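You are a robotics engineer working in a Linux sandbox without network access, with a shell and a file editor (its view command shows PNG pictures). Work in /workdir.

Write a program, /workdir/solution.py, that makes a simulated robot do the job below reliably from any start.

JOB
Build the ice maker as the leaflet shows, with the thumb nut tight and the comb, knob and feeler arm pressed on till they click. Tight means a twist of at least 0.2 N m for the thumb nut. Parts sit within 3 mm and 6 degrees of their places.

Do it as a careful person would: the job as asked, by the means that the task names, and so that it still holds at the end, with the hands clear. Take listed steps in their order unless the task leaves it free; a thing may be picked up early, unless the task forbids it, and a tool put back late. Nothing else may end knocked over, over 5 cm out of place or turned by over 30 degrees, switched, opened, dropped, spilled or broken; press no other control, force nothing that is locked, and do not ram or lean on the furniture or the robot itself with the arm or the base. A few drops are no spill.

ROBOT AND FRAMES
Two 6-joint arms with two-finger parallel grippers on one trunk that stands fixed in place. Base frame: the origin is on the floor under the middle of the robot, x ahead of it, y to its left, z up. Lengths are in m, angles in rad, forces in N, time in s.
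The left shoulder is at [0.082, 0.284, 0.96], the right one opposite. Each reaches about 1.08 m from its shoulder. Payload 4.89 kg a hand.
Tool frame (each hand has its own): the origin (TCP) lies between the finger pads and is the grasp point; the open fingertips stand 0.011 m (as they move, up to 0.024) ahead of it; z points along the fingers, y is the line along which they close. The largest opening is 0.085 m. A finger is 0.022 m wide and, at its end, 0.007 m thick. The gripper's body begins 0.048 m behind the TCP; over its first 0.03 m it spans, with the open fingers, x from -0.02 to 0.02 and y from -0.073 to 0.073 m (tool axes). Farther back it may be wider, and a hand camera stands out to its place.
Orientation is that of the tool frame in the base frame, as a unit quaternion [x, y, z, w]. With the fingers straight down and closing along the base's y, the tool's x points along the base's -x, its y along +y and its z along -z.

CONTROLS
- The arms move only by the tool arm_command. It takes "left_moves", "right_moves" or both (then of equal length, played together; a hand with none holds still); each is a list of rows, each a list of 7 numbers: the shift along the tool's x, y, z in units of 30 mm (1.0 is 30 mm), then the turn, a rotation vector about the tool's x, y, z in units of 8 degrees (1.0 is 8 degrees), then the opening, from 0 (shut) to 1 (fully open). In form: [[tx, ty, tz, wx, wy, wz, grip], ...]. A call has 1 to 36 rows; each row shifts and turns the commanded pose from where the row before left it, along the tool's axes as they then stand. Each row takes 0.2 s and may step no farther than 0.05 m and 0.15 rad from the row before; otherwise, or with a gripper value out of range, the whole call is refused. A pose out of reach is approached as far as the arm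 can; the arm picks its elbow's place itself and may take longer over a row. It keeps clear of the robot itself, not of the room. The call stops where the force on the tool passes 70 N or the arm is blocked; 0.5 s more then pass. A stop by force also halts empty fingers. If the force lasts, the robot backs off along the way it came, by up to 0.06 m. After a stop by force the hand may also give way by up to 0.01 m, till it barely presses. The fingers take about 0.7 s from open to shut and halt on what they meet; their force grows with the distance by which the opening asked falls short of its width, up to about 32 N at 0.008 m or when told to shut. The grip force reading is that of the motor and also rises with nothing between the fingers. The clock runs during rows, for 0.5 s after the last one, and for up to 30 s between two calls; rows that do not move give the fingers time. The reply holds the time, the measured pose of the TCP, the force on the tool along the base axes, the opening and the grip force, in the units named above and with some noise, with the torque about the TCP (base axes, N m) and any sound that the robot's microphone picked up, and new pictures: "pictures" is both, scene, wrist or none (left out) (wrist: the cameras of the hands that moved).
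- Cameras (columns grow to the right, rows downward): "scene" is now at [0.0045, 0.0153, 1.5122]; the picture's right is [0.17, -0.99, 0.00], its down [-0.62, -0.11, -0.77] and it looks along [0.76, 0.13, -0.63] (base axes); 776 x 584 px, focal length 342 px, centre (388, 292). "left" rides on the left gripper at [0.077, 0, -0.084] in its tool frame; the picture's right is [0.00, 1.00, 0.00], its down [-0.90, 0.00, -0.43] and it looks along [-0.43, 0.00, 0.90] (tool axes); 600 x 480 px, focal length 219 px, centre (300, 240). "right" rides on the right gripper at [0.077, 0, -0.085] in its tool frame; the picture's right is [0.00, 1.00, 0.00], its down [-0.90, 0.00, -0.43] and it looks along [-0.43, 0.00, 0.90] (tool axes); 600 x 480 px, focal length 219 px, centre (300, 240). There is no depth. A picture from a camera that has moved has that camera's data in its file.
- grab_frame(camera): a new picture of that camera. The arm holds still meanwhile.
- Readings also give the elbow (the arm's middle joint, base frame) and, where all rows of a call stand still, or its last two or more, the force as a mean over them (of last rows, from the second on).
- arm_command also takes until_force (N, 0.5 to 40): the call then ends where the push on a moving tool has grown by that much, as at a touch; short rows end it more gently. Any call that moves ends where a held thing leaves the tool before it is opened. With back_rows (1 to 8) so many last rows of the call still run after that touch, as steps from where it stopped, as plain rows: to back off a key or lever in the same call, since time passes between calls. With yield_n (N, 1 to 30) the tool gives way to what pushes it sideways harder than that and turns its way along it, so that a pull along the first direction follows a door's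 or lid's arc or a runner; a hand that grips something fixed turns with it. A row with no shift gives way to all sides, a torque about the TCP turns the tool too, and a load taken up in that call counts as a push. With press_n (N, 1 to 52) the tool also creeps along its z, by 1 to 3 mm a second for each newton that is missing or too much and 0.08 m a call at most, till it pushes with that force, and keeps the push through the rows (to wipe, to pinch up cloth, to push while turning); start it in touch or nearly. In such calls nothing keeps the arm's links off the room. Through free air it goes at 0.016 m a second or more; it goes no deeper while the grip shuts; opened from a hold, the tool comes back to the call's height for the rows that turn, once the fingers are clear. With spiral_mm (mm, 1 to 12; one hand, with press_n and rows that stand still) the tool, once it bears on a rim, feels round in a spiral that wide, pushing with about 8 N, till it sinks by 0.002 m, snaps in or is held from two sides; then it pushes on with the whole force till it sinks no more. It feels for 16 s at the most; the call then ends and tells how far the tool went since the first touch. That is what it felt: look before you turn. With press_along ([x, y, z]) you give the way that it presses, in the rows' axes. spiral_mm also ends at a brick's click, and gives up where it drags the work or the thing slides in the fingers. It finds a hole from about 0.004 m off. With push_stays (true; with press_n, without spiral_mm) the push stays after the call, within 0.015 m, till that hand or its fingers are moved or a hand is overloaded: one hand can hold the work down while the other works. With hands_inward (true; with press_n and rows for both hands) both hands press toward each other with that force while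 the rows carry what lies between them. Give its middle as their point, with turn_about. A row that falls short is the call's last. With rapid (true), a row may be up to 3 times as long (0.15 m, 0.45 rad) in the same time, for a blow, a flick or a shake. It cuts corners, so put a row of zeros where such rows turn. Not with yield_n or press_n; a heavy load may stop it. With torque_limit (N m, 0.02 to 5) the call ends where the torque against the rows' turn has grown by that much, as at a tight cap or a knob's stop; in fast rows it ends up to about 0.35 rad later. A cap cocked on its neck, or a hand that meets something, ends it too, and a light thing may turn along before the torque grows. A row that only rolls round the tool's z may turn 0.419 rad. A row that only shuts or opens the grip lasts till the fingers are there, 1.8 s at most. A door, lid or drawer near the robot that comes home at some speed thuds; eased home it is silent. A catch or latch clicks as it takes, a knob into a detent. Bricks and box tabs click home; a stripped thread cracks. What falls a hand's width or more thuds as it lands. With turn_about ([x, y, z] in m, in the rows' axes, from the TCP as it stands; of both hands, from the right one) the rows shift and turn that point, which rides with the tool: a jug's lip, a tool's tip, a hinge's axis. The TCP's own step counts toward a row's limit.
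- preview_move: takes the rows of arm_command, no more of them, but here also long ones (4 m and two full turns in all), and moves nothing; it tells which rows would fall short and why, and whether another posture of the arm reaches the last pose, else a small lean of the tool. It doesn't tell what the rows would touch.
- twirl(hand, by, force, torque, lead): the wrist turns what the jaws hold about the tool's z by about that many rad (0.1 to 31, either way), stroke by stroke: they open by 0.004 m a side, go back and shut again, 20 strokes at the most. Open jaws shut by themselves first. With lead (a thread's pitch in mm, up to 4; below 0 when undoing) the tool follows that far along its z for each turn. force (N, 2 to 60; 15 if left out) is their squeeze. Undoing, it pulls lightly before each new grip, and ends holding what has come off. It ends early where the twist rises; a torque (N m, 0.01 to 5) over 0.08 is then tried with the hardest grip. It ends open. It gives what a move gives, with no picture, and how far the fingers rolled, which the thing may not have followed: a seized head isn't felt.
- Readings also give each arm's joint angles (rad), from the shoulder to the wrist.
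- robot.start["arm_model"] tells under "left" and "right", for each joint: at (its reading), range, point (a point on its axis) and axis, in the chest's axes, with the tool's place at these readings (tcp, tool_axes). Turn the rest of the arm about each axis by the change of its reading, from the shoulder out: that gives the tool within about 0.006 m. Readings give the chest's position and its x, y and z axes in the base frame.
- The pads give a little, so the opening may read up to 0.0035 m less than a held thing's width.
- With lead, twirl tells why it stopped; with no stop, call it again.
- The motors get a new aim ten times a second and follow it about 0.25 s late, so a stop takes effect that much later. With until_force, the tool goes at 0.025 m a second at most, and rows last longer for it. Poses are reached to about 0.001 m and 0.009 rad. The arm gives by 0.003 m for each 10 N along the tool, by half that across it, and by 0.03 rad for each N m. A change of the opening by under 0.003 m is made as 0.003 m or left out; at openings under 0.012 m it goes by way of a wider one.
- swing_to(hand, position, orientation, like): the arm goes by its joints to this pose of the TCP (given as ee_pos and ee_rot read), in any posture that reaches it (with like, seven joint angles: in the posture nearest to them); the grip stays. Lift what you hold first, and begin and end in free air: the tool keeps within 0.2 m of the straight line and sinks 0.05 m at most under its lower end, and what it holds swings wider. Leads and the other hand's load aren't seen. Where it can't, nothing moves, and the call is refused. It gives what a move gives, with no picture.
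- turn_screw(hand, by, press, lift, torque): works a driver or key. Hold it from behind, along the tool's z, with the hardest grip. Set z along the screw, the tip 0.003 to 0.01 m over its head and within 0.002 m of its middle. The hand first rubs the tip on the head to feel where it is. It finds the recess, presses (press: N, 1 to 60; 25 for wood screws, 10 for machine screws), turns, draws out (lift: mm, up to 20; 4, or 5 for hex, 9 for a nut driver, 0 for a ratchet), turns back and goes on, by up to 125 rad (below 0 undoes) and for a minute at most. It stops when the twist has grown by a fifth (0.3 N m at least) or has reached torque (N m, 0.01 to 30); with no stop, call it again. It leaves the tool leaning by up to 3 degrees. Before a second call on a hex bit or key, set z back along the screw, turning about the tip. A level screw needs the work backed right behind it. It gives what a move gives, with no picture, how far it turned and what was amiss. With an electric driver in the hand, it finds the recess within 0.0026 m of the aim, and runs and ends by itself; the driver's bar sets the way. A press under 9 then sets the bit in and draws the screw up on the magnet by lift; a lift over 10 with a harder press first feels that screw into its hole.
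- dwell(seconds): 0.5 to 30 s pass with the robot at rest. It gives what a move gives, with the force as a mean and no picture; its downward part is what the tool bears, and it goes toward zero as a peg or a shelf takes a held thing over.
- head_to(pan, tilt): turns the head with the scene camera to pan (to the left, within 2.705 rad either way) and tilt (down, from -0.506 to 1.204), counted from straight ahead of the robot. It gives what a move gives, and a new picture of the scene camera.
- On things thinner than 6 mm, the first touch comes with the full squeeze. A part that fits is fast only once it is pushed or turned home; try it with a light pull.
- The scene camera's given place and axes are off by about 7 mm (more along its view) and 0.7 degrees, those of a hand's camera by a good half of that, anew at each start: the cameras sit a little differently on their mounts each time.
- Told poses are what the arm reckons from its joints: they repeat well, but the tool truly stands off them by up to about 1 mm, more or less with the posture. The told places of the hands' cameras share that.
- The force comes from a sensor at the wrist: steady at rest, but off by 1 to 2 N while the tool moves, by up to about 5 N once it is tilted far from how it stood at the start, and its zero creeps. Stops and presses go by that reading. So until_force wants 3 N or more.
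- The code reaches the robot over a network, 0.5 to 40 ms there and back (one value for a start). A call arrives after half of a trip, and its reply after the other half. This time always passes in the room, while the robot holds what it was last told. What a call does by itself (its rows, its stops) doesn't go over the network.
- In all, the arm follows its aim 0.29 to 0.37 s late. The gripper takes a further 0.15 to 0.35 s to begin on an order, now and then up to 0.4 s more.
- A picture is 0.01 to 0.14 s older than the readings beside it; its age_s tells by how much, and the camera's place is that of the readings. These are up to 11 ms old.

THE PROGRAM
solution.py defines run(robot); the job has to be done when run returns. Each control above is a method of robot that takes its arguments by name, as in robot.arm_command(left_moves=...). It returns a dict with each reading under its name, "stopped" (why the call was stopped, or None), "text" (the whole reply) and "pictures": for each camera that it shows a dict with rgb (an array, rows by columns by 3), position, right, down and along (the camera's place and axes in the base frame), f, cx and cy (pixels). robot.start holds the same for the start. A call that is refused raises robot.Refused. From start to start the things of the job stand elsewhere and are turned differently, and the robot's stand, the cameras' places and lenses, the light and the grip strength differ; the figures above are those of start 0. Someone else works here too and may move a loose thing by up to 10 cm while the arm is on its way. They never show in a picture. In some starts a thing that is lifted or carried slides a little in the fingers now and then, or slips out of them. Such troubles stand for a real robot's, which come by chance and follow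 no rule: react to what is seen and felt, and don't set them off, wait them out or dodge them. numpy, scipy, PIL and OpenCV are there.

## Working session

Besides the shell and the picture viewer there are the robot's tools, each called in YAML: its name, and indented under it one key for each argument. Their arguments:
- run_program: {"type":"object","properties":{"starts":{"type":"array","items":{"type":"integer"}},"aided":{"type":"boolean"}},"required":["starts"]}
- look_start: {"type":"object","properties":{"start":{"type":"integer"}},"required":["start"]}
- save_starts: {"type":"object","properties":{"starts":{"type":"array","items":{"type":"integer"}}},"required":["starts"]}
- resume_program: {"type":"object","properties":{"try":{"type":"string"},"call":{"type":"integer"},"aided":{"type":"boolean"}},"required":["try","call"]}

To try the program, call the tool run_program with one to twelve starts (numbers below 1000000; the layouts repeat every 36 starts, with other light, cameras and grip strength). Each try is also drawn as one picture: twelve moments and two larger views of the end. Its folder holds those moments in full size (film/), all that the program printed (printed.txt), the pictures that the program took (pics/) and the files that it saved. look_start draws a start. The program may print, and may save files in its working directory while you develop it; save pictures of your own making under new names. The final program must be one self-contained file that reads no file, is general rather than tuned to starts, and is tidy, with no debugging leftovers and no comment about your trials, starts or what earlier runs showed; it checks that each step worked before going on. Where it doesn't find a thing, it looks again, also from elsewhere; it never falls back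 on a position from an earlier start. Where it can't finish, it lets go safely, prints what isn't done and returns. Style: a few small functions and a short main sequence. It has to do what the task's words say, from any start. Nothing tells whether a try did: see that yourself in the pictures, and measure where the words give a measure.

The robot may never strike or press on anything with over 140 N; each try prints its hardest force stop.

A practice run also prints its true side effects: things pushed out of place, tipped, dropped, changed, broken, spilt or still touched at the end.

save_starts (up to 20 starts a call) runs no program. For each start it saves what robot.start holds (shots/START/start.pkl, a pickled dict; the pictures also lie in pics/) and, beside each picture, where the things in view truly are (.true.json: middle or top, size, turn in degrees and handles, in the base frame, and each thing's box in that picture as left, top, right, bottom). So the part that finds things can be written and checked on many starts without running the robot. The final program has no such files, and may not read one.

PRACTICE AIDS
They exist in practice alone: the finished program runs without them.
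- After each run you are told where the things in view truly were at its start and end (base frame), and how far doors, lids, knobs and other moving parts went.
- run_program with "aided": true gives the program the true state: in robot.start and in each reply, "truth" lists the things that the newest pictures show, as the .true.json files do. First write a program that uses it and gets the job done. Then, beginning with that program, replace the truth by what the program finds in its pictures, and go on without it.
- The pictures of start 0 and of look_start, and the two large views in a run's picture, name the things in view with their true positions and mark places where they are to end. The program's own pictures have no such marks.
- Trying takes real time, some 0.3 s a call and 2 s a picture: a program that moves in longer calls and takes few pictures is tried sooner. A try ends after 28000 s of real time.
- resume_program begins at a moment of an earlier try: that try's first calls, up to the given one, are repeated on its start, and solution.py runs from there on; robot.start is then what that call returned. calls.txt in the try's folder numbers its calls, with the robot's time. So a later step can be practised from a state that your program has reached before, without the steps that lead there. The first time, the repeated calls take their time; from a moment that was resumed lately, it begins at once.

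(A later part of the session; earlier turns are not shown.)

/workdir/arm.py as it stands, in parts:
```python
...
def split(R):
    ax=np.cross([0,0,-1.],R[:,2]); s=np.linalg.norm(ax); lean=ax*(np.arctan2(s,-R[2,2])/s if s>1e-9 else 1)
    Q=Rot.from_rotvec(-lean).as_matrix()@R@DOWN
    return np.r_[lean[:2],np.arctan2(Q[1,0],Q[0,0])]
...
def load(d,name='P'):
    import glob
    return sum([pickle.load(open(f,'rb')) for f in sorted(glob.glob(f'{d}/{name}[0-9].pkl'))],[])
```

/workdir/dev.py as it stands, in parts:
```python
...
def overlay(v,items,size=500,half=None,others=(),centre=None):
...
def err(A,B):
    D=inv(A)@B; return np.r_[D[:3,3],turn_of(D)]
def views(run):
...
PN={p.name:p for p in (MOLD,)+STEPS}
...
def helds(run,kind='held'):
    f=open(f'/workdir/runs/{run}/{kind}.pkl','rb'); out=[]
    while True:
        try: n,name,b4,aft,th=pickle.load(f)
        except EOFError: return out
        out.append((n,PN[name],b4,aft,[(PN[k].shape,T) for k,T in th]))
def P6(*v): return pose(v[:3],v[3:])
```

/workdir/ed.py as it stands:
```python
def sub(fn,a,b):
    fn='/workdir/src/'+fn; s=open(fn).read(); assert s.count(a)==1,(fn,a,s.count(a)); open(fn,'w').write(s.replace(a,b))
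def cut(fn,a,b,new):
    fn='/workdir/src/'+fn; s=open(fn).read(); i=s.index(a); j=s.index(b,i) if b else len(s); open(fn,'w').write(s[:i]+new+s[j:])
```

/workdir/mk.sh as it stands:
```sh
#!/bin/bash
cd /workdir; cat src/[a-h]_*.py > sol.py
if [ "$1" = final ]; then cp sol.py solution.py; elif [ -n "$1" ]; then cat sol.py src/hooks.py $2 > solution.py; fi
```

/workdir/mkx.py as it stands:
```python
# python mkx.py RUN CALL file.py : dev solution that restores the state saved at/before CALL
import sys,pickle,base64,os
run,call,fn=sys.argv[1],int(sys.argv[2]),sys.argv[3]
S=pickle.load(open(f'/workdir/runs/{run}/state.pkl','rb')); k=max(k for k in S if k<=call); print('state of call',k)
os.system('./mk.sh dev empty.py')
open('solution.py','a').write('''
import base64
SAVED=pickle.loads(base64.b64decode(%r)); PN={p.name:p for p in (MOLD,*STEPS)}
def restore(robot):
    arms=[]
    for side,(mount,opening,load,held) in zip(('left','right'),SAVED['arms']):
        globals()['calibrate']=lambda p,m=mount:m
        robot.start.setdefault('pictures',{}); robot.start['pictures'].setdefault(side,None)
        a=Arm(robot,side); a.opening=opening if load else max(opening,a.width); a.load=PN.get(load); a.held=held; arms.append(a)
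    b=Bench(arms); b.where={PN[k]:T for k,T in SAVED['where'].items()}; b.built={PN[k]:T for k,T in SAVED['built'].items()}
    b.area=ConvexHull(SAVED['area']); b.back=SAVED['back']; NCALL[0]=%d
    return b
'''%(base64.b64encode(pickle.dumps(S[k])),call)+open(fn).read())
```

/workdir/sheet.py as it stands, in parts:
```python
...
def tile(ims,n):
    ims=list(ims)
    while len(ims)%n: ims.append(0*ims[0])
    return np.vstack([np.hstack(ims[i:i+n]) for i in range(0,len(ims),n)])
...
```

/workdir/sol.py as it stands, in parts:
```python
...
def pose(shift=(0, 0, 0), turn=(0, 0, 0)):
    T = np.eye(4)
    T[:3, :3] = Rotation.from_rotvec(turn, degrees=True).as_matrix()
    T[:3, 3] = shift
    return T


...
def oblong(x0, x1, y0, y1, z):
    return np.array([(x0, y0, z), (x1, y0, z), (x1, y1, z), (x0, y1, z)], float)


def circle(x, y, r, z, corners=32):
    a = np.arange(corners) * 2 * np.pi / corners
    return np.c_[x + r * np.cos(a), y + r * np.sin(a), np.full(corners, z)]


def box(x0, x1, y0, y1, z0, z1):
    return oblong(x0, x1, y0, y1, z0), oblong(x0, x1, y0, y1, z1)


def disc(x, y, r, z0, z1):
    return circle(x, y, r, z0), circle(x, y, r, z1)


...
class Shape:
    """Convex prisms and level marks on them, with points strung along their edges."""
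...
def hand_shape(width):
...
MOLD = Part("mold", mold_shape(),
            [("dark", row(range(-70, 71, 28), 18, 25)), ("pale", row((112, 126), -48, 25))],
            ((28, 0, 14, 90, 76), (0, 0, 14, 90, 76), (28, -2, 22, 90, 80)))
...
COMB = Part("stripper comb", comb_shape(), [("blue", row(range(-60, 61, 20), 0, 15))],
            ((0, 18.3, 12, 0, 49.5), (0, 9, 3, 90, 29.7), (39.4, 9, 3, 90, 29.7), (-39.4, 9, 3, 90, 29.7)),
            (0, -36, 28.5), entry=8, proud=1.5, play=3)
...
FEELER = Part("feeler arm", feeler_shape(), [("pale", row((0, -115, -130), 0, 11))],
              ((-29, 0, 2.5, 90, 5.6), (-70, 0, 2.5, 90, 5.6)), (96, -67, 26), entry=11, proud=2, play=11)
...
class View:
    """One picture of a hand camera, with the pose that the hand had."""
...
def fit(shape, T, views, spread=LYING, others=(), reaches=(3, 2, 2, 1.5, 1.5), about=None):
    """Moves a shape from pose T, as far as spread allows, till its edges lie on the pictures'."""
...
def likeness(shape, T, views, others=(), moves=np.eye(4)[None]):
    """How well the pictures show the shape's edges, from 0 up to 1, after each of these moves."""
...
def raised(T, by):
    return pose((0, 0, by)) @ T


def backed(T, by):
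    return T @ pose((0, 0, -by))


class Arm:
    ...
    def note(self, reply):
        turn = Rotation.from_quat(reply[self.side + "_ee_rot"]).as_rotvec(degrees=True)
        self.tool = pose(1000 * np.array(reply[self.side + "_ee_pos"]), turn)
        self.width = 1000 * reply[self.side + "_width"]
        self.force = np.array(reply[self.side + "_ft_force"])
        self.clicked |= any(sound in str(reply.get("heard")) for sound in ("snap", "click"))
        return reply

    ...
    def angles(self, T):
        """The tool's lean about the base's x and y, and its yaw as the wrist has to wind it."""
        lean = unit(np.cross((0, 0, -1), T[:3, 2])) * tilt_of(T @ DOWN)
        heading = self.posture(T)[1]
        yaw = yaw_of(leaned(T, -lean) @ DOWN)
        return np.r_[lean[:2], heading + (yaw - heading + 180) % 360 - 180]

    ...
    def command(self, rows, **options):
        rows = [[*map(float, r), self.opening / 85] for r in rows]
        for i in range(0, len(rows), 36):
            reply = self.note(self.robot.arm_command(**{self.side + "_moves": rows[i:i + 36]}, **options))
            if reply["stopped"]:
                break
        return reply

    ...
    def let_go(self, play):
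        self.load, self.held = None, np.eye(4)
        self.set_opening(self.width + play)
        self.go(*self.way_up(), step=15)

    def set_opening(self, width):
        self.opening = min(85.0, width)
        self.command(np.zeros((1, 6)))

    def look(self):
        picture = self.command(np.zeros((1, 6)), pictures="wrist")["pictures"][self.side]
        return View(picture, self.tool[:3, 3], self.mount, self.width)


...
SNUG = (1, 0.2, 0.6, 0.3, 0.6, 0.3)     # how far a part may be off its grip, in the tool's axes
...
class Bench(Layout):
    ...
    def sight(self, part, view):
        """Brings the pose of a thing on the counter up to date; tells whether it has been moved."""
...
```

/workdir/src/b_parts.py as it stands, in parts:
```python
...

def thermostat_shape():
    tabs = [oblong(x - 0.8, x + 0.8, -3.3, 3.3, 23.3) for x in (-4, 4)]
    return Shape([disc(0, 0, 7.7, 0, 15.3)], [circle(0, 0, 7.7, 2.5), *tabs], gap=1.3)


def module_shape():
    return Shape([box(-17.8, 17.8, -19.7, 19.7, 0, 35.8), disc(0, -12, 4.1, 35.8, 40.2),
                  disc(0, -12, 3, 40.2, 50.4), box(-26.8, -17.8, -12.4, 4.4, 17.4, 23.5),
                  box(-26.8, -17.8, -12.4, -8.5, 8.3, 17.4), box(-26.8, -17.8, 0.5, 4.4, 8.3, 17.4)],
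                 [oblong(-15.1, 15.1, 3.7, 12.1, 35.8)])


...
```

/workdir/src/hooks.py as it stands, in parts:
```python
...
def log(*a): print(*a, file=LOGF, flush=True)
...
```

```bash
cd /workdir; ./lg $(ls -t runs | head -1) 220 
```

```text
t 377.8 [827.2 -43.2 983.7] -101.0 0.02 0.02 [-1.1, -0.8, 12.5] None [('thumb nut', 45.0, [0.827, -0.044, 0.965]), ('ice mold', -92.0, [0.781, 0.059, 0.926])]
t 399.3 [826.9 -43.7 982.5] -100.9 0.01 0.01 [-1.1, -0.3, 12.3] None [('thumb nut', 167.0, [0.827, -0.044, 0.965]), ('ice mold', -92.0, [0.781, 0.059, 0.926])]
t 420.4 [826.9 -43.2 980.9] -101.1 0.02 0.01 [0.7, 0.4, 11.1] None [('thumb nut', -67.0, [0.827, -0.044, 0.964]), ('ice mold', -92.0, [0.781, 0.059, 0.926])]
t 441.8 [826.9 -43.8 979.6] -100.9 0.02 0.01 [0.1, -0.4, 11.0] None [('thumb nut', 55.0, [0.827, -0.044, 0.963]), ('ice mold', -92.0, [0.781, 0.059, 0.926])]
t 463.1 [827.1 -43.2 978.6] -101.1 0.03 0.01 [-0.6, -0.8, 11.1] None [('thumb nut', 179.0, [0.827, -0.044, 0.963]), ('ice mold', -92.0, [0.781, 0.059, 0.926])]
t 488.1 [826.8 -43.9 977.2] -101.0 0.03 0.03 [1.0, 0.2, 11.3] None [('thumb nut', -63.0, [0.827, -0.044, 0.962]), ('ice mold', -92.0, [0.781, 0.059, 0.926])]
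t 512.9 [827.2 -43.3 976.1] -101.0 0.02 0.01 [-1.2, -1.1, 11.0] None [('thumb nut', 60.0, [0.827, -0.044, 0.961]), ('ice mold', -92.0, [0.781, 0.059, 0.926])]
t 529.6 [827.7 -45.3 975.9] 117.1 -0.15 -0.04 [0.3, 0.4, 1.1] stopped in row 5 (right hand): the torqu [('thumb nut', 43.0, [0.827, -0.044, 0.961]), ('ice mold', -92.0, [0.781, 0.059, 0.926])]
u 534.0 [827.4 -45.4 975.9] 105.3 0.06 0.04 [-2.8, -0.8, 14.5] None [('thumb nut', 31.0, [0.827, -0.044, 0.961]), ('ice mold', -92.0, [0.781, 0.059, 0.926])]
u 539.2 [827.2 -45.5 976. ] 93.3 0.06 0.05 [-3.3, -0.7, 14.7] None [('thumb nut', 19.0, [0.827, -0.044, 0.961]), ('ice mold', -92.0, [0.781, 0.059, 0.926])]
u 543.6 [826.8 -45.5 975.9] 81.2 0.08 0.06 [-2.9, -0.5, 14.9] None [('thumb nut', 7.0, [0.827, -0.044, 0.961]), ('ice mold', -92.0, [0.781, 0.059, 0.926])]
 sight mold 0.63 d [-0.06  0.04 -0.14  0.02  0.01  0.06] [793.09  74.19 885.    -0.01  -0.02 -91.89]
```

```bash
cd /workdir; cat > x1.py <<'E'
def tr(r):
    t=r['truth']; t=t['things'] if isinstance(t,dict) else t
    return [(x['name'][:9],x.get('yaw')) for x in t if 'nut' in x['name'] or 'ice' in x['name']]
def run(robot):
    b=restore(robot); arm=b.arms[1]; arm.opening=34
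    def state(tag,r0):
        r=arm.command([(0,)*6]*2,pictures='wrist'); log(tag,r0['time'],arm.tool[:3,3].round(1),arm.angles(arm.tool)[2].round(1),r0['right_torque'][2],r['right_torque'][2],r0['right_ft_force'],str(r0['stopped'])[:60],r0.get('fingers rolled'),r0.get('strokes'),r0.get('heard'),tr(r))
    def spin(deg,step,**k): return arm.command([(0,0,0,0,0,np.sign(deg)*step/8)]*int(abs(deg)/step),**k)
    r=arm.note(robot.twirl(hand='right',by=31,lead=0.8)); state('twirl',r)
    arm.set_opening(0)
    for i in range(9):
        r=spin(4,2,press_n=15); state('u',r)
    arm.let_go(8); arm.set_opening(85); b.sight(MOLD,arm.look())
E
python mkx.py 015_start3 199 x1.py
```

```text
state of call 192
```

resume_program:
  try: "015_start3"
  call: 199
  aided: true

```text
start 3: the program crashed; ended at 577 s after 25 calls; force stops 0; side effects: none; picture: runs/019_start3/film.png
truly, at the start (base frame, m): ejector rake middle [0.719, 0.363, 0.9], turned -87.0 degrees; fill cup middle [0.72, 0.211, 0.908], turned -45.0 degrees; mold thermostat middle [0.88, 0.27, 0.893], turned 141.0 degrees; drive module middle [0.849, -0.172, 0.91], turned -63.0 degrees; head cover middle [0.875, -0.275, 0.905], turned -61.0 degrees; stripper comb middle [0.791, 0.441, 0.893], turned -99.0 degrees; thumb nut middle [0.874, -0.097, 0.893], turned -71.0 degrees; size knob middle [0.777, -0.157, 0.892], turned -8.0 degrees; feeler arm middle [0.778, -0.023, 0.894], turned 89.0 degrees
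truly, at the end (base frame, m): ejector rake middle [0.815, 0.073, 0.934], turned -104.0 degrees; fill cup middle [0.839, 0.171, 0.928], turned -104.0 degrees; drive module middle [0.793, -0.034, 0.936], turned -104.0 degrees; head cover middle [0.788, -0.033, 0.931], turned -104.0 degrees; stripper comb middle [0.79, 0.085, 0.922], turned -104.0 degrees; thumb nut middle [0.825, -0.043, 0.96], turned -122.0 degrees; size knob middle [0.777, -0.157, 0.892], turned -8.0 degrees; feeler arm middle [0.82, 0.28, 0.894], turned 59.0 degrees; ice mold middle [0.802, 0.067, 0.926], turned -104.0 degrees; leaflet middle [1.083, 0.059, 1.018], turned -87.0 degrees; snake plant middle [1.16, -0.3, 1.135], turned 90.0 degrees
Traceback (most recent call last):
  File "solution.py", line 1191, in run
    arm.let_go(8); arm.set_opening(85); b.sight(MOLD,arm.look())
                                        ~~~~~~~^^^^^^^^^^^^^^^^^
  File "solution.py", line 1139, in wrapped
    r = fn(*a, **k)
  File "solution.py", line 916, in sight
    raise Mishap(f"the {part.name} is not where it was")
<run_path>.Mishap: the mold is not where it was
```

```bash
cd /workdir; ./lg $(ls -t runs | head -1) 220 
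```

```text
twirl 548.9 [825.8 -43.4 978. ] 131.2 -0.01 -0.01 [0.1, 0.4, 0.0] it turns too hard, or the strokes slip, at about 0.62 N m 4.311 6 None [('thumb nut', -104.0), ('ice mold', -104.0)]
u 552.6 [825.5 -43.5 977.7] 127.7 0.22 0.15 [-1.0, -0.1, 15.4] None None None None [('thumb nut', -104.0), ('ice mold', -104.0)]
u 554.8 [825.5 -43.7 977. ] 123.5 0.13 0.1 [-0.9, -0.6, 14.0] None None None None [('thumb nut', -104.0), ('ice mold', -104.0)]
u 557.0 [825.5 -43.7 976.5] 119.3 0.01 -0.03 [-1.2, -0.5, 13.9] None None None None [('thumb nut', -104.0), ('ice mold', -104.0)]
u 559.1 [825.5 -43.8 975.9] 115.5 0.08 0.04 [0.1, 0.0, 12.6] None None None None [('thumb nut', -104.0), ('ice mold', -104.0)]
u 561.3 [825.4 -44.  975.9] 111.5 0.1 0.03 [0.5, -0.1, 16.7] None None None None [('thumb nut', -107.0), ('ice mold', -104.0)]
u 563.5 [825.4 -44.  975.9] 107.5 0.11 0.08 [0.8, 0.0, 14.7] None None None None [('thumb nut', -111.0), ('ice mold', -104.0)]
u 565.7 [825.4 -44.  975.9] 103.6 0.11 0.06 [0.9, 0.4, 14.3] None None None None [('thumb nut', -114.0), ('ice mold', -104.0)]
u 567.9 [825.3 -44.1 975.8] 99.5 0.13 0.07 [0.5, -2.0, 14.8] None None None None [('thumb nut', -118.0), ('ice mold', -104.0)]
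u 570.0 [825.3 -44.  975.8] 95.6 0.13 0.06 [-2.2, -0.4, 14.2] None None None None [('thumb nut', -122.0), ('ice mold', -104.0)]
 detect mold 0.33 [ 835.58   66.44  885.      0.01    0.   -107.39]
```

```bash
cd /workdir; cat > x1.py <<'E'
def tr(r):
    t=r['truth']; t=t['things'] if isinstance(t,dict) else t
    return [(x['name'][:9],x.get('yaw')) for x in t if 'nut' in x['name'] or 'ice' in x['name']]
def run(robot):
    b=restore(robot); arm=b.arms[1]; arm.opening=34
    def state(tag,r0):
        r=arm.command([(0,)*6]*2,pictures='wrist'); log(tag,r0['time'],arm.tool[:3,3].round(1),arm.angles(arm.tool)[2].round(1),r0['right_torque'][2],r['right_torque'][2],r0['right_ft_force'],str(r0['stopped'])[:60],r0.get('fingers rolled'),r0.get('strokes'),r0.get('heard'),tr(r))
    def spin(deg,step,**k): return arm.command([(0,0,0,0,0,np.sign(deg)*step/8)]*int(abs(deg)/step),**k)
    r=arm.note(robot.twirl(hand='right',by=31,lead=0.8,force=5,torque=0.25)); state('twirl',r)
    arm.set_opening(0)
    for i in range(3):
        r=spin(30,2,torque_limit=0.22); state('u',r)
    arm.let_go(8); arm.set_opening(85); arm.look()
E
python mkx.py 015_start3 199 x1.py
```

```text
state of call 192
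```

resume_program:
  try: "015_start3"
  call: 199
  aided: true

```text
start 3: the program ran to its end; ended at 544 s after 13 calls; force stops 0; side effects: none; picture: runs/020_start3/film.png
truly, at the start (base frame, m): ejector rake middle [0.719, 0.363, 0.9], turned -87.0 degrees; fill cup middle [0.72, 0.211, 0.908], turned -45.0 degrees; mold thermostat middle [0.88, 0.27, 0.893], turned 141.0 degrees; drive module middle [0.849, -0.172, 0.91], turned -63.0 degrees; head cover middle [0.875, -0.275, 0.905], turned -61.0 degrees; stripper comb middle [0.791, 0.441, 0.893], turned -99.0 degrees; thumb nut middle [0.874, -0.097, 0.893], turned -71.0 degrees; size knob middle [0.777, -0.157, 0.892], turned -8.0 degrees; feeler arm middle [0.778, -0.023, 0.894], turned 89.0 degrees
truly, at the end (base frame, m): ejector rake middle [0.781, 0.064, 0.934], turned -86.0 degrees; fill cup middle [0.774, 0.164, 0.928], turned -86.0 degrees; drive module middle [0.792, -0.044, 0.936], turned -86.0 degrees; head cover middle [0.788, -0.045, 0.931], turned -86.0 degrees; stripper comb middle [0.754, 0.068, 0.922], turned -86.0 degrees; thumb nut middle [0.826, -0.043, 0.96], turned -87.0 degrees; size knob middle [0.777, -0.157, 0.892], turned -8.0 degrees; feeler arm middle [0.82, 0.28, 0.894], turned 59.0 degrees; ice mold middle [0.77, 0.054, 0.926], turned -86.0 degrees; leaflet middle [1.083, 0.059, 1.018], turned -87.0 degrees; snake plant middle [1.16, -0.3, 1.135], turned 90.0 degrees
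```

```bash
cd /workdir; ./lg $(ls -t runs | head -1) 220 
```

```text
twirl 529.4 [826.  -43.1 978.7] 46.3 -0.01 0.0 [-0.1, 0.0, 0.5] the twist at the wrist rose to the torque asked for 3.944 4 None [('thumb nut', -86.0), ('ice mold', -86.0)]
u 532.9 [825.8 -43.2 978.6] 45.9 -0.19 -0.15 [-0.8, 0.0, 0.4] stopped in row 2 (right hand): the torque grew by the amount None None None [('thumb nut', -87.0), ('ice mold', -86.0)]
u 534.9 [825.8 -43.2 978.5] 45.8 -0.21 -0.09 [0.0, 0.3, 0.5] stopped in row 3 (right hand): the torque grew by the amount None None None [('thumb nut', -87.0), ('ice mold', -86.0)]
u 536.9 [825.8 -43.2 978.4] 45.6 -0.2 -0.1 [-0.1, 0.3, 0.2] stopped in row 2 (right hand): the torque grew by the amount None None None [('thumb nut', -87.0), ('ice mold', -86.0)]
```

```bash
cd /workdir; cat > t1.py <<'E'
from dev import *
import collections,os
rows=[]
for d in sorted(glob.glob('runs/01[345]_start*')):
    run=d[5:]; V=views(run)
    for n,p,b4,aft,th in helds(run):
        v=V[n]; v.rgb=v.rgb.astype(np.uint8)
        w=View.__new__(View); w.__dict__=dict(v.__dict__); rows.append((run,n,p.name,b4,aft,th and [([k for k,q in PN.items() if q.shape is s][0],T) for s,T in th],
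            dict(rgb=cv2.imencode('.png',v.rgb)[1],f=v.f,centre=v.centre,tool=v.tool,camera=v.camera,width=[k for k in range(86) if hand_shape(k) is v.hand[0]][0])))
pickle.dump(rows,open('data/held.pkl','wb')); print(len(rows))
E
python t1.py; cat >> dev.py <<'E'
def thaw(d):
    v=View.__new__(View); v.rgb=cv2.imdecode(d['rgb'],1).astype(np.float32); v.f=d['f']; v.centre=d['centre']; v.tool=d['tool']; v.camera=d['camera']; v.hand=hand_shape(d['width']),v.tool; return v
E
python - <<'E'
import re,glob,collections
D=collections.defaultdict(list)
for f in glob.glob('/workdir/runs/01[345]_*/log.txt'):
    for l in open(f):
        m=re.match(r' inspect (.*?) \[(.*?)\] (-?[\d.]+)',l)
        if m: v=[float(x) for x in m[2].split()]; D[m[1]].append((float(m[3]),max(map(abs,v[:3])),max(map(abs,v[3:]))))
for k,v in D.items(): print(k,len(v),'like',sorted(x[0] for x in v)[:4],'shift',sorted(x[1] for x in v)[-3:],'turn',sorted(x[2] for x in v)[-3:])
E
```

```text
332
ejector rake 22 like [0.55, 0.56, 0.58, 0.62] shift [0.83, 1.23, 1.26] turn [0.71, 0.75, 0.91]
fill cup 22 like [0.74, 0.76, 0.81, 0.81] shift [1.0, 1.47, 2.02] turn [0.75, 0.83, 0.92]
stripper comb 14 like [0.79, 0.8, 0.91, 0.91] shift [1.91, 2.29, 2.52] turn [0.88, 1.08, 1.28]
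thermostat 14 like [0.37, 0.48, 0.51, 0.55] shift [2.46, 3.73, 4.72] turn [0.71, 1.18, 2.34]
drive module 14 like [0.72, 0.72, 0.73, 0.74] shift [1.15, 1.16, 1.47] turn [0.34, 0.34, 0.44]
head cover 14 like [0.85, 0.87, 0.87, 0.88] shift [0.63, 0.75, 0.78] turn [0.34, 0.38, 0.38]
thumb nut 13 like [0.33, 0.37, 0.83, 0.83] shift [1.72, 2.07, 6.98] turn [0.39, 0.66, 0.77]
size knob 13 like [0.79, 0.81, 0.82, 0.82] shift [3.31, 3.77, 3.83] turn [0.18, 0.23, 0.28]
feeler arm 13 like [0.54, 0.58, 0.58, 0.61] shift [0.77, 2.41, 3.01] turn [0.92, 2.89, 3.01]
```

```bash
cd /workdir; cat > t2.py <<'E'
from dev import *
import re
ims=[]
for d in sorted(glob.glob('runs/01[35]_start*')):
    run=d[5:]; hits=[]
    for l in open(d+'/log.txt'):
        if l.startswith('  view'): n=int(l.split()[1])
        m=re.match(r' inspect (.*?) \[(.*?)\] (-?[\d.]+)',l)
        if m:
            v=[float(x) for x in m[2].split()]
            if max(map(abs,v[:3]))>2.2 or float(m[3])<0.52: hits.append((n,PN[m[1]],v,m[3]))
    if hits:
        V=views(run); S={n:(T,th) for n,p,b,T,th in helds(run,'sight') if p is MOLD}
        for n,p,v,lk in hits:
            M,th=S[n]; seat=[T for s,T in th if s is p.shape][0]; T=raised(seat,p.proud)@P6(*v)
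            print(len(ims),run,p.name,v,lk)
            im=overlay(V[n],[(p.shape,T)],size=300,others=[(MOLD.shape,M)]+[t for t in th if t[0] is not p.shape],half=None if p in(COMB,FEELER) else 28); ims.append(im)
cv2.imwrite('v/a.png',tile(ims,5))
E
python t2.py
```

```text
0 013_start2 stripper comb [-0.27, -0.79, 2.52, -0.88, -0.03, 0.02] 0.91
1 013_start2 thermostat [-0.24, 2.46, 2.22, 0.1, -0.31, -0.41] 0.48
2 013_start2 thumb nut [-1.72, -0.05, 0.42, -0.02, -0.66, -0.25] 0.33
3 013_start2 size knob [-0.66, -0.45, 3.77, -0.04, -0.17, 0.18] 0.84
4 013_start2 feeler arm [-1.07, -0.1, -2.41, 0.27, -3.01, -0.17] 0.73
5 013_start3 stripper comb [0.05, -0.35, 2.29, -1.08, -0.04, 0.11] 0.91
6 013_start4 thermostat [-1.43, 2.8, 4.72, 0.82, 1.18, -0.11] 0.63
7 013_start4 thumb nut [-0.6, 0.06, 6.98, -0.05, 0.39, 0.36] 0.83
8 013_start4 size knob [-1.36, -0.03, 3.83, -0.04, -0.1, 0.28] 0.85
9 013_start5 thermostat [-0.99, 2.8, 3.73, 0.5, 2.34, 0.05] 0.57
10 013_start5 thumb nut [-2.07, -0.36, 1.43, -0.03, -0.77, -0.2] 0.37
11 013_start5 size knob [0.81, -0.15, 3.31, 0.14, 0.22, 0.23] 0.84
12 013_start5 feeler arm [-1.79, -0.69, -3.01, -0.38, -0.92, -0.14] 0.62
13 015_start13 thermostat [0.04, 0.8, -0.08, -0.05, -0.05, -0.53] 0.51
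14 015_start6 thermostat [-0.44, -0.4, 0.09, 0.0, -0.02, 0.05] 0.37
```

View /workdir/v/a.png

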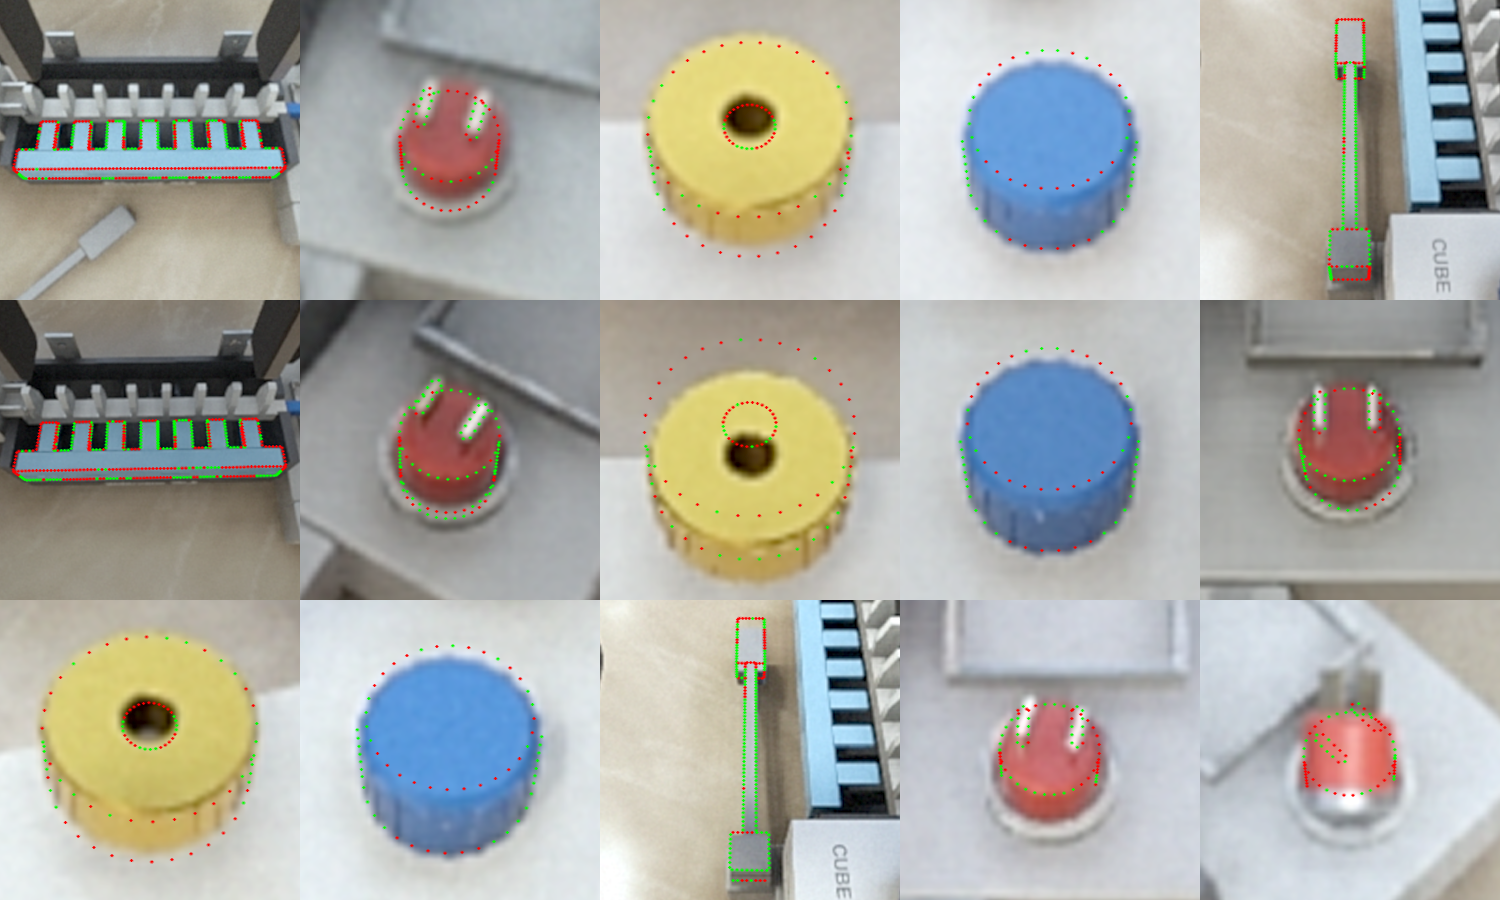

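```bash
cd /workdir; cat > t1.py <<'E'
from dev import *
R=pickle.load(open('data/held.pkl','rb'))
def th(tabs,ring,r=7.7,top=15.3,h=23.3,tw=0.8,tl=3.3):
    marks=[circle(0,0,r,ring)] if ring else []
    sol=[disc(0,0,r,0,top)]
    if tabs: sol+=[box(x-tw,x+tw,-tl,tl,top,h) for x in (-4,4)]
    else: marks+=[oblong(x-tw,x+tw,-tl,tl,h) for x in (-4,4)]
    return Shape(sol,marks,gap=1.3)
VAR={'now':th(0,2.5),'tabs':th(1,2.5),'tabs0':th(1,0),'tabs2':th(1,2.0),'tabs3':th(1,3.2),'thin':th(1,2.5,tw=.6),'low':th(1,2.5,h=22.8),'top':th(1,2.5,top=14.8)}
print(list(VAR)); tot=[]; prev=None
for run,n,name,b4,aft,things,d in R:
    if name!='thermostat': continue
    if prev!=(run,) or n>pn+1: first=b4
    prev=(run,); pn=n
    v=thaw(d); others=[(PN[k].shape,T) for k,T in things]; about=backed(v.tool,-20); out=[]
    for s in VAR.values():
        T=fit(s,v.tool@first,[v],(1,.2,.6,.3,.6,3),others,about=about); out.append(likeness(s,T,[v],others))
    tot.append(out); print(run,n,np.array(out),err(about,T@inv(v.tool@first)@about))
print(np.mean(tot,0))
E
python t1.py | tail -42
```

```text
['now', 'tabs', 'tabs0', 'tabs2', 'tabs3', 'thin', 'low', 'top']
013_start2 32 [0.51 0.48 0.46 0.48 0.48 0.46 0.47 0.46] [-0.18 -0.01  0.09 -0.03  0.03 -0.78]
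013_start2 33 [0.47 0.46 0.44 0.46 0.46 0.43 0.45 0.45] [-0.06 -0.02  0.03 -0.01  0.09 -1.02]
013_start3 40 [0.5  0.53 0.51 0.53 0.52 0.51 0.53 0.51] [-0.05  0.06 -0.04  0.    0.09  1.18]
013_start3 41 [0.53 0.56 0.54 0.55 0.55 0.53 0.56 0.54] [-0.24  0.08 -0.03  0.02  0.06  0.96]
013_start3 42 [0.47 0.45 0.44 0.45 0.46 0.44 0.44 0.48] [ 0.17  0.09  0.03 -0.02 -0.02  0.33]
013_start3 51 [0.49 0.46 0.45 0.46 0.47 0.42 0.47 0.46] [ 0.05 -0.    0.01 -0.01  0.05  0.82]
013_start3 52 [0.48 0.47 0.46 0.46 0.47 0.43 0.46 0.47] [-0.    0.    0.07 -0.01  0.02  0.83]
013_start4 34 [0.37 0.38 0.37 0.39 0.37 0.36 0.36 0.39] [ 0.09 -0.01 -0.03 -0.01  0.13 -0.21]
013_start4 35 [0.4  0.42 0.42 0.42 0.42 0.4  0.4  0.42] [ 0.15  0.01 -0.03  0.01  0.13 -0.69]
013_start5 32 [0.5  0.58 0.57 0.58 0.57 0.52 0.58 0.57] [ 0.28 -0.02  0.07 -0.01  0.03  0.04]
013_start5 33 [0.47 0.56 0.55 0.56 0.56 0.49 0.55 0.56] [ 0.33 -0.    0.07 -0.    0.04 -0.03]
015_start1 42 [0.47 0.52 0.5  0.52 0.51 0.51 0.51 0.49] [ 0.24 -0.02  0.09 -0.    0.07 -0.52]
015_start1 45 [0.43 0.5  0.5  0.49 0.51 0.49 0.48 0.52] [ 0.02  0.07  0.13  0.02  0.14 -1.43]
015_start1 46 [0.44 0.51 0.51 0.51 0.51 0.5  0.51 0.52] [-0.15 -0.01 -0.01 -0.04  0.24  0.04]
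015_start1 47 [0.43 0.52 0.52 0.51 0.53 0.52 0.52 0.54] [-0.26  0.03  0.07 -0.02  0.15 -0.25]
015_start10 32 [0.48 0.49 0.47 0.49 0.47 0.48 0.49 0.47] [-0.04 -0.03  0.04 -0.09  0.17  0.44]
015_start10 33 [0.52 0.51 0.5  0.52 0.51 0.52 0.51 0.5 ] [ 0.07 -0.06 -0.   -0.06  0.2   0.63]
015_start11 30 [0.51 0.47 0.45 0.48 0.46 0.48 0.46 0.47] [ 0.37  0.03  0.05 -0.03  0.09  0.61]
015_start11 31 [0.56 0.53 0.52 0.52 0.53 0.52 0.51 0.54] [ 0.42  0.02  0.01 -0.04  0.12  0.52]
015_start12 29 [0.52 0.54 0.53 0.54 0.53 0.51 0.51 0.53] [-0.24 -0.03  0.05 -0.02  0.09  1.49]
015_start12 30 [0.53 0.55 0.54 0.55 0.54 0.51 0.54 0.52] [-0.18 -0.03  0.03 -0.03  0.08  1.41]
015_start13 39 [0.48 0.45 0.42 0.44 0.44 0.43 0.43 0.42] [ 0.38 -0.03  0.17 -0.04  0.12 -2.47]
015_start13 42 [0.4  0.46 0.45 0.45 0.47 0.44 0.44 0.47] [ 0.01  0.07  0.12  0.02 -0.24  2.62]
015_start13 43 [0.4  0.46 0.44 0.46 0.47 0.45 0.44 0.49] [-0.11  0.07  0.08  0.01 -0.22  2.87]
015_start3 33 [0.44 0.41 0.38 0.4  0.41 0.42 0.42 0.4 ] [ 0.11 -0.03  0.01 -0.06  0.12  1.52]
015_start3 34 [0.42 0.38 0.37 0.37 0.39 0.39 0.38 0.37] [ 0.05  0.02 -0.04 -0.01  0.11  0.57]
015_start6 45 [0.48 0.53 0.5  0.53 0.52 0.52 0.54 0.49] [ 0.19  0.02  0.12 -0.04  0.16  0.33]
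015_start6 49 [0.41 0.49 0.5  0.49 0.5  0.49 0.48 0.51] [ 0.19 -0.05  0.12  0.01  0.15  0.85]
015_start6 50 [0.56 0.58 0.57 0.58 0.58 0.57 0.56 0.6 ] [ 0.17  0.1   0.1  -0.07  0.11  0.43]
015_start6 51 [0.39 0.45 0.44 0.43 0.46 0.43 0.46 0.46] [ 0.11  0.02  0.06 -0.01  0.06  0.46]
015_start6 52 [0.46 0.5  0.48 0.49 0.5  0.5  0.53 0.5 ] [-0.17  0.    0.26 -0.01 -0.04  1.05]
015_start6 67 [0.42 0.37 0.35 0.37 0.38 0.37 0.37 0.37] [-0.17 -0.04 -0.   -0.    0.06  1.16]
015_start6 68 [0.48 0.43 0.4  0.41 0.43 0.43 0.43 0.4 ] [-0.17 -0.02 -0.03 -0.02  0.03  1.14]
015_start7 44 [0.42 0.44 0.42 0.44 0.43 0.43 0.45 0.43] [-0.27  0.06  0.01 -0.01 -0.01 -0.64]
015_start7 45 [0.44 0.47 0.49 0.47 0.49 0.46 0.47 0.48] [-0.16  0.06 -0.05  0.02  0.07 -0.69]
015_start8 43 [0.45 0.51 0.5  0.5  0.51 0.49 0.5  0.51] [-0.16  0.02 -0.06  0.02  0.03 -0.08]
015_start8 44 [0.47 0.53 0.52 0.53 0.53 0.49 0.52 0.53] [-0.19  0.01 -0.04  0.    0.04  0.05]
015_start9 33 [0.53 0.52 0.48 0.51 0.5  0.48 0.5  0.49] [-0.36  0.1  -0.08  0.02  0.08  1.07]
015_start9 34 [0.53 0.53 0.52 0.51 0.53 0.5  0.51 0.51] [-0.22  0.05 -0.11 -0.01  0.15  1.28]
[0.47 0.49 0.47 0.48 0.49 0.47 0.48 0.48]
```

```bash
cd /workdir; python - <<'E'
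from ed import *
cut('b_parts.py','def thermostat_shape','def module_shape','''def thermostat_shape():
    tabs = [box(x - 0.8, x + 0.8, -3.3, 3.3, 15.3, 23.3) for x in (-4, 4)]
    return Shape([disc(0, 0, 7.7, 0, 15.3), *tabs], [circle(0, 0, 7.7, 2.5)], gap=1.3)


''')
E
./mk.sh; cat > t1.py <<'E'
from dev import *
import collections,sys
R=pickle.load(open('data/held.pkl','rb'))
G=np.array(list(product(np.arange(-8,8.1,.8),range(-4,10),range(-16,17))))
MV=np.array([pose((x,0,z),(0,t,0)) for x,z,t in G])
def meas(v,shape,T,others,c,L=None):
    about=backed(v.tool,-20); moves=about@MV@inv(about)
    L=likeness(shape,T,[v],others,moves)
    out=[]
    for cx,cz,cu,ct in c:
        cost=cx*abs(G[:,0])+cz*np.maximum(G[:,1],0)+cu*np.maximum(-G[:,1],0)+ct*abs(G[:,2])
        S=fit(shape,moves[(L-cost).argmax()]@T,[v],SNUG,others,about=about); out.append(S)
    return out
C=[(.03,.012,.03,.01),(.04,.02,.04,.015),(.05,.025,.06,.02)]
rng=np.random.default_rng(int(sys.argv[1])); prev=None; E=collections.defaultdict(list)
for i,(run,n,name,b4,aft,things,d) in enumerate(R):
    if i%2!=int(sys.argv[1]): 
        if prev!=(run,name) or n>pn+1: first=b4
        prev=(run,name); pn=n; continue
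    if prev!=(run,name) or n>pn+1: first=b4
    prev=(run,name); pn=n; p=PN[name]
    v=thaw(d); others=[(PN[k].shape,T) for k,T in things]; about=backed(v.tool,-20)
    ref=v.tool@(first if name in('thermostat','size knob','thumb nut') else aft)
    ref=fit(p.shape,ref,[v],SNUG,others,about=about)
    for kind,sl in (('none',P6(rng.normal()*.3,0,rng.normal()*.3,0,0,0)),('slid',P6(rng.normal()*.4,0,rng.uniform(2,6),0,rng.normal()*1.5,0))):
        T=about@inv(sl)@inv(about)@ref
        E[name,kind].append([err(about,S@inv(ref)@about)[[0,2,4]] for S in meas(v,p.shape,T,others,C)])
pickle.dump(dict(E),open(f'data/e{sys.argv[1]}.pkl','wb'))
E
(python t1.py 0 & python t1.py 1; wait); python - <<'E'
import pickle,numpy as np
np.set_printoptions(suppress=True,precision=1,linewidth=200)
A,B=[pickle.load(open(f'/workdir/data/e{i}.pkl','rb')) for i in (0,1)]
for k in A:
    e=abs(np.array(A[k]+B[k])); print(k,len(e),*['| p90 %s max %s'%(np.percentile(e[:,j],90,axis=0),e[:,j].max(0)) for j in range(e.shape[1])])
E
```

```text
('drive module', 'none') 30 | p90 [0.2 0.4 0.3] max [0.3 0.8 0.7] | p90 [0.2 0.3 0.2] max [0.3 0.5 0.6] | p90 [0.2 0.3 0.2] max [0.3 0.5 0.6]
('drive module', 'slid') 30 | p90 [0.5 0.7 0.6] max [0.6 1.1 1.7] | p90 [0.4 0.7 0.5] max [0.6 1.1 1. ] | p90 [0.4 0.7 0.7] max [0.8 1.1 3.1]
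('ejector rake', 'none') 47 | p90 [0.1 0.1 0.2] max [0.4 0.3 0.4] | p90 [0.1 0.1 0.2] max [0.4 0.3 0.4] | p90 [0.1 0.1 0.1] max [0.4 0.3 0.4]
('ejector rake', 'slid') 47 | p90 [0.2 0.2 0.2] max [0.5 0.4 0.6] | p90 [0.2 0.3 0.4] max [0.6 3.  3.3] | p90 [0.2 1.8 1.4] max [0.9 3.  3.3]
('fill cup', 'none') 48 | p90 [0.2 0.2 0.2] max [0.5 0.7 1.3] | p90 [0.2 0.2 0.1] max [0.4 0.4 0.4] | p90 [0.2 0.2 0.1] max [0.4 0.4 0.4]
('fill cup', 'slid') 48 | p90 [0.2 0.3 0.3] max [1.2 0.9 3.3] | p90 [0.2 0.3 0.3] max [0.7 0.4 1. ] | p90 [0.2 0.3 0.3] max [0.7 0.4 1. ]
('stripper comb', 'none') 34 | p90 [0.1 0.1 0.3] max [0.1 0.2 0.4] | p90 [0.1 0.1 0.3] max [0.1 0.2 0.4] | p90 [0.1 0.1 0.3] max [0.1 0.2 0.4]
('stripper comb', 'slid') 34 | p90 [0.1 0.1 0.6] max [0.1 0.2 0.8] | p90 [0.1 0.2 0.7] max [0.1 0.2 1.3] | p90 [0.1 0.2 0.9] max [0.1 0.3 1.3]
('thermostat', 'none') 39 | p90 [0.4 0.4 1. ] max [1.  0.6 2. ] | p90 [0.4 0.4 0.2] max [1.  0.6 0.8] | p90 [0.4 0.4 0.2] max [1.  0.6 0.2]
('thermostat', 'slid') 39 | p90 [0.6 2.  3.7] max [0.8 3.  5.9] | p90 [0.7 2.2 2.9] max [1.8 5.7 5. ] | p90 [0.7 2.2 3. ] max [1.8 5.7 4.1]
('head cover', 'none') 28 | p90 [0.  0.1 0. ] max [0.  0.2 0.1] | p90 [0.  0.1 0. ] max [0.  0.1 0.1] | p90 [0.  0.1 0. ] max [0.  0.1 0.1]
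('head cover', 'slid') 28 | p90 [0.  0.1 0.1] max [0.1 0.1 0.3] | p90 [0.  0.1 0.1] max [0.1 0.1 0.3] | p90 [0.  0.1 0.1] max [0.1 0.1 0.3]
('thumb nut', 'none') 34 | p90 [0.4 0.4 1.6] max [0.5 0.9 5.1] | p90 [0.4 0.4 0.9] max [0.5 0.9 5.1] | p90 [0.3 0.4 0.1] max [0.6 1.8 1.1]
('thumb nut', 'slid') 34 | p90 [0.5 0.8 2.7] max [0.9 1.2 4. ] | p90 [0.5 0.8 2. ] max [0.9 1.2 4. ] | p90 [0.5 0.8 2.1] max [0.8 1.3 4.1]
('size knob', 'none') 31 | p90 [0.6 0.8 0.9] max [1.3 1.9 1.8] | p90 [0.5 0.7 0.1] max [1.3 1.9 1.8] | p90 [0.5 0.7 0.1] max [1.3 1.9 1. ]
('size knob', 'slid') 31 | p90 [0.6 1.  2.4] max [1.  1.6 3.1] | p90 [0.6 0.9 2.4] max [1.  1.6 3.1] | p90 [0.6 0.9 2.4] max [1.  1.6 3.1]
('feeler arm', 'none') 41 | p90 [0.3 0.4 0.8] max [0.8 1.  1.2] | p90 [0.3 0.4 0.7] max [0.8 1.  0.8] | p90 [0.2 0.4 0.6] max [0.4 0.6 0.8]
('feeler arm', 'slid') 41 | p90 [0.7 4.1 2.5] max [1.  4.6 4.7] | p90 [0.9 4.8 2.7] max [1.7 5.2 3.4] | p90 [1.  4.6 2.4] max [1.7 5.2 3.4]
```

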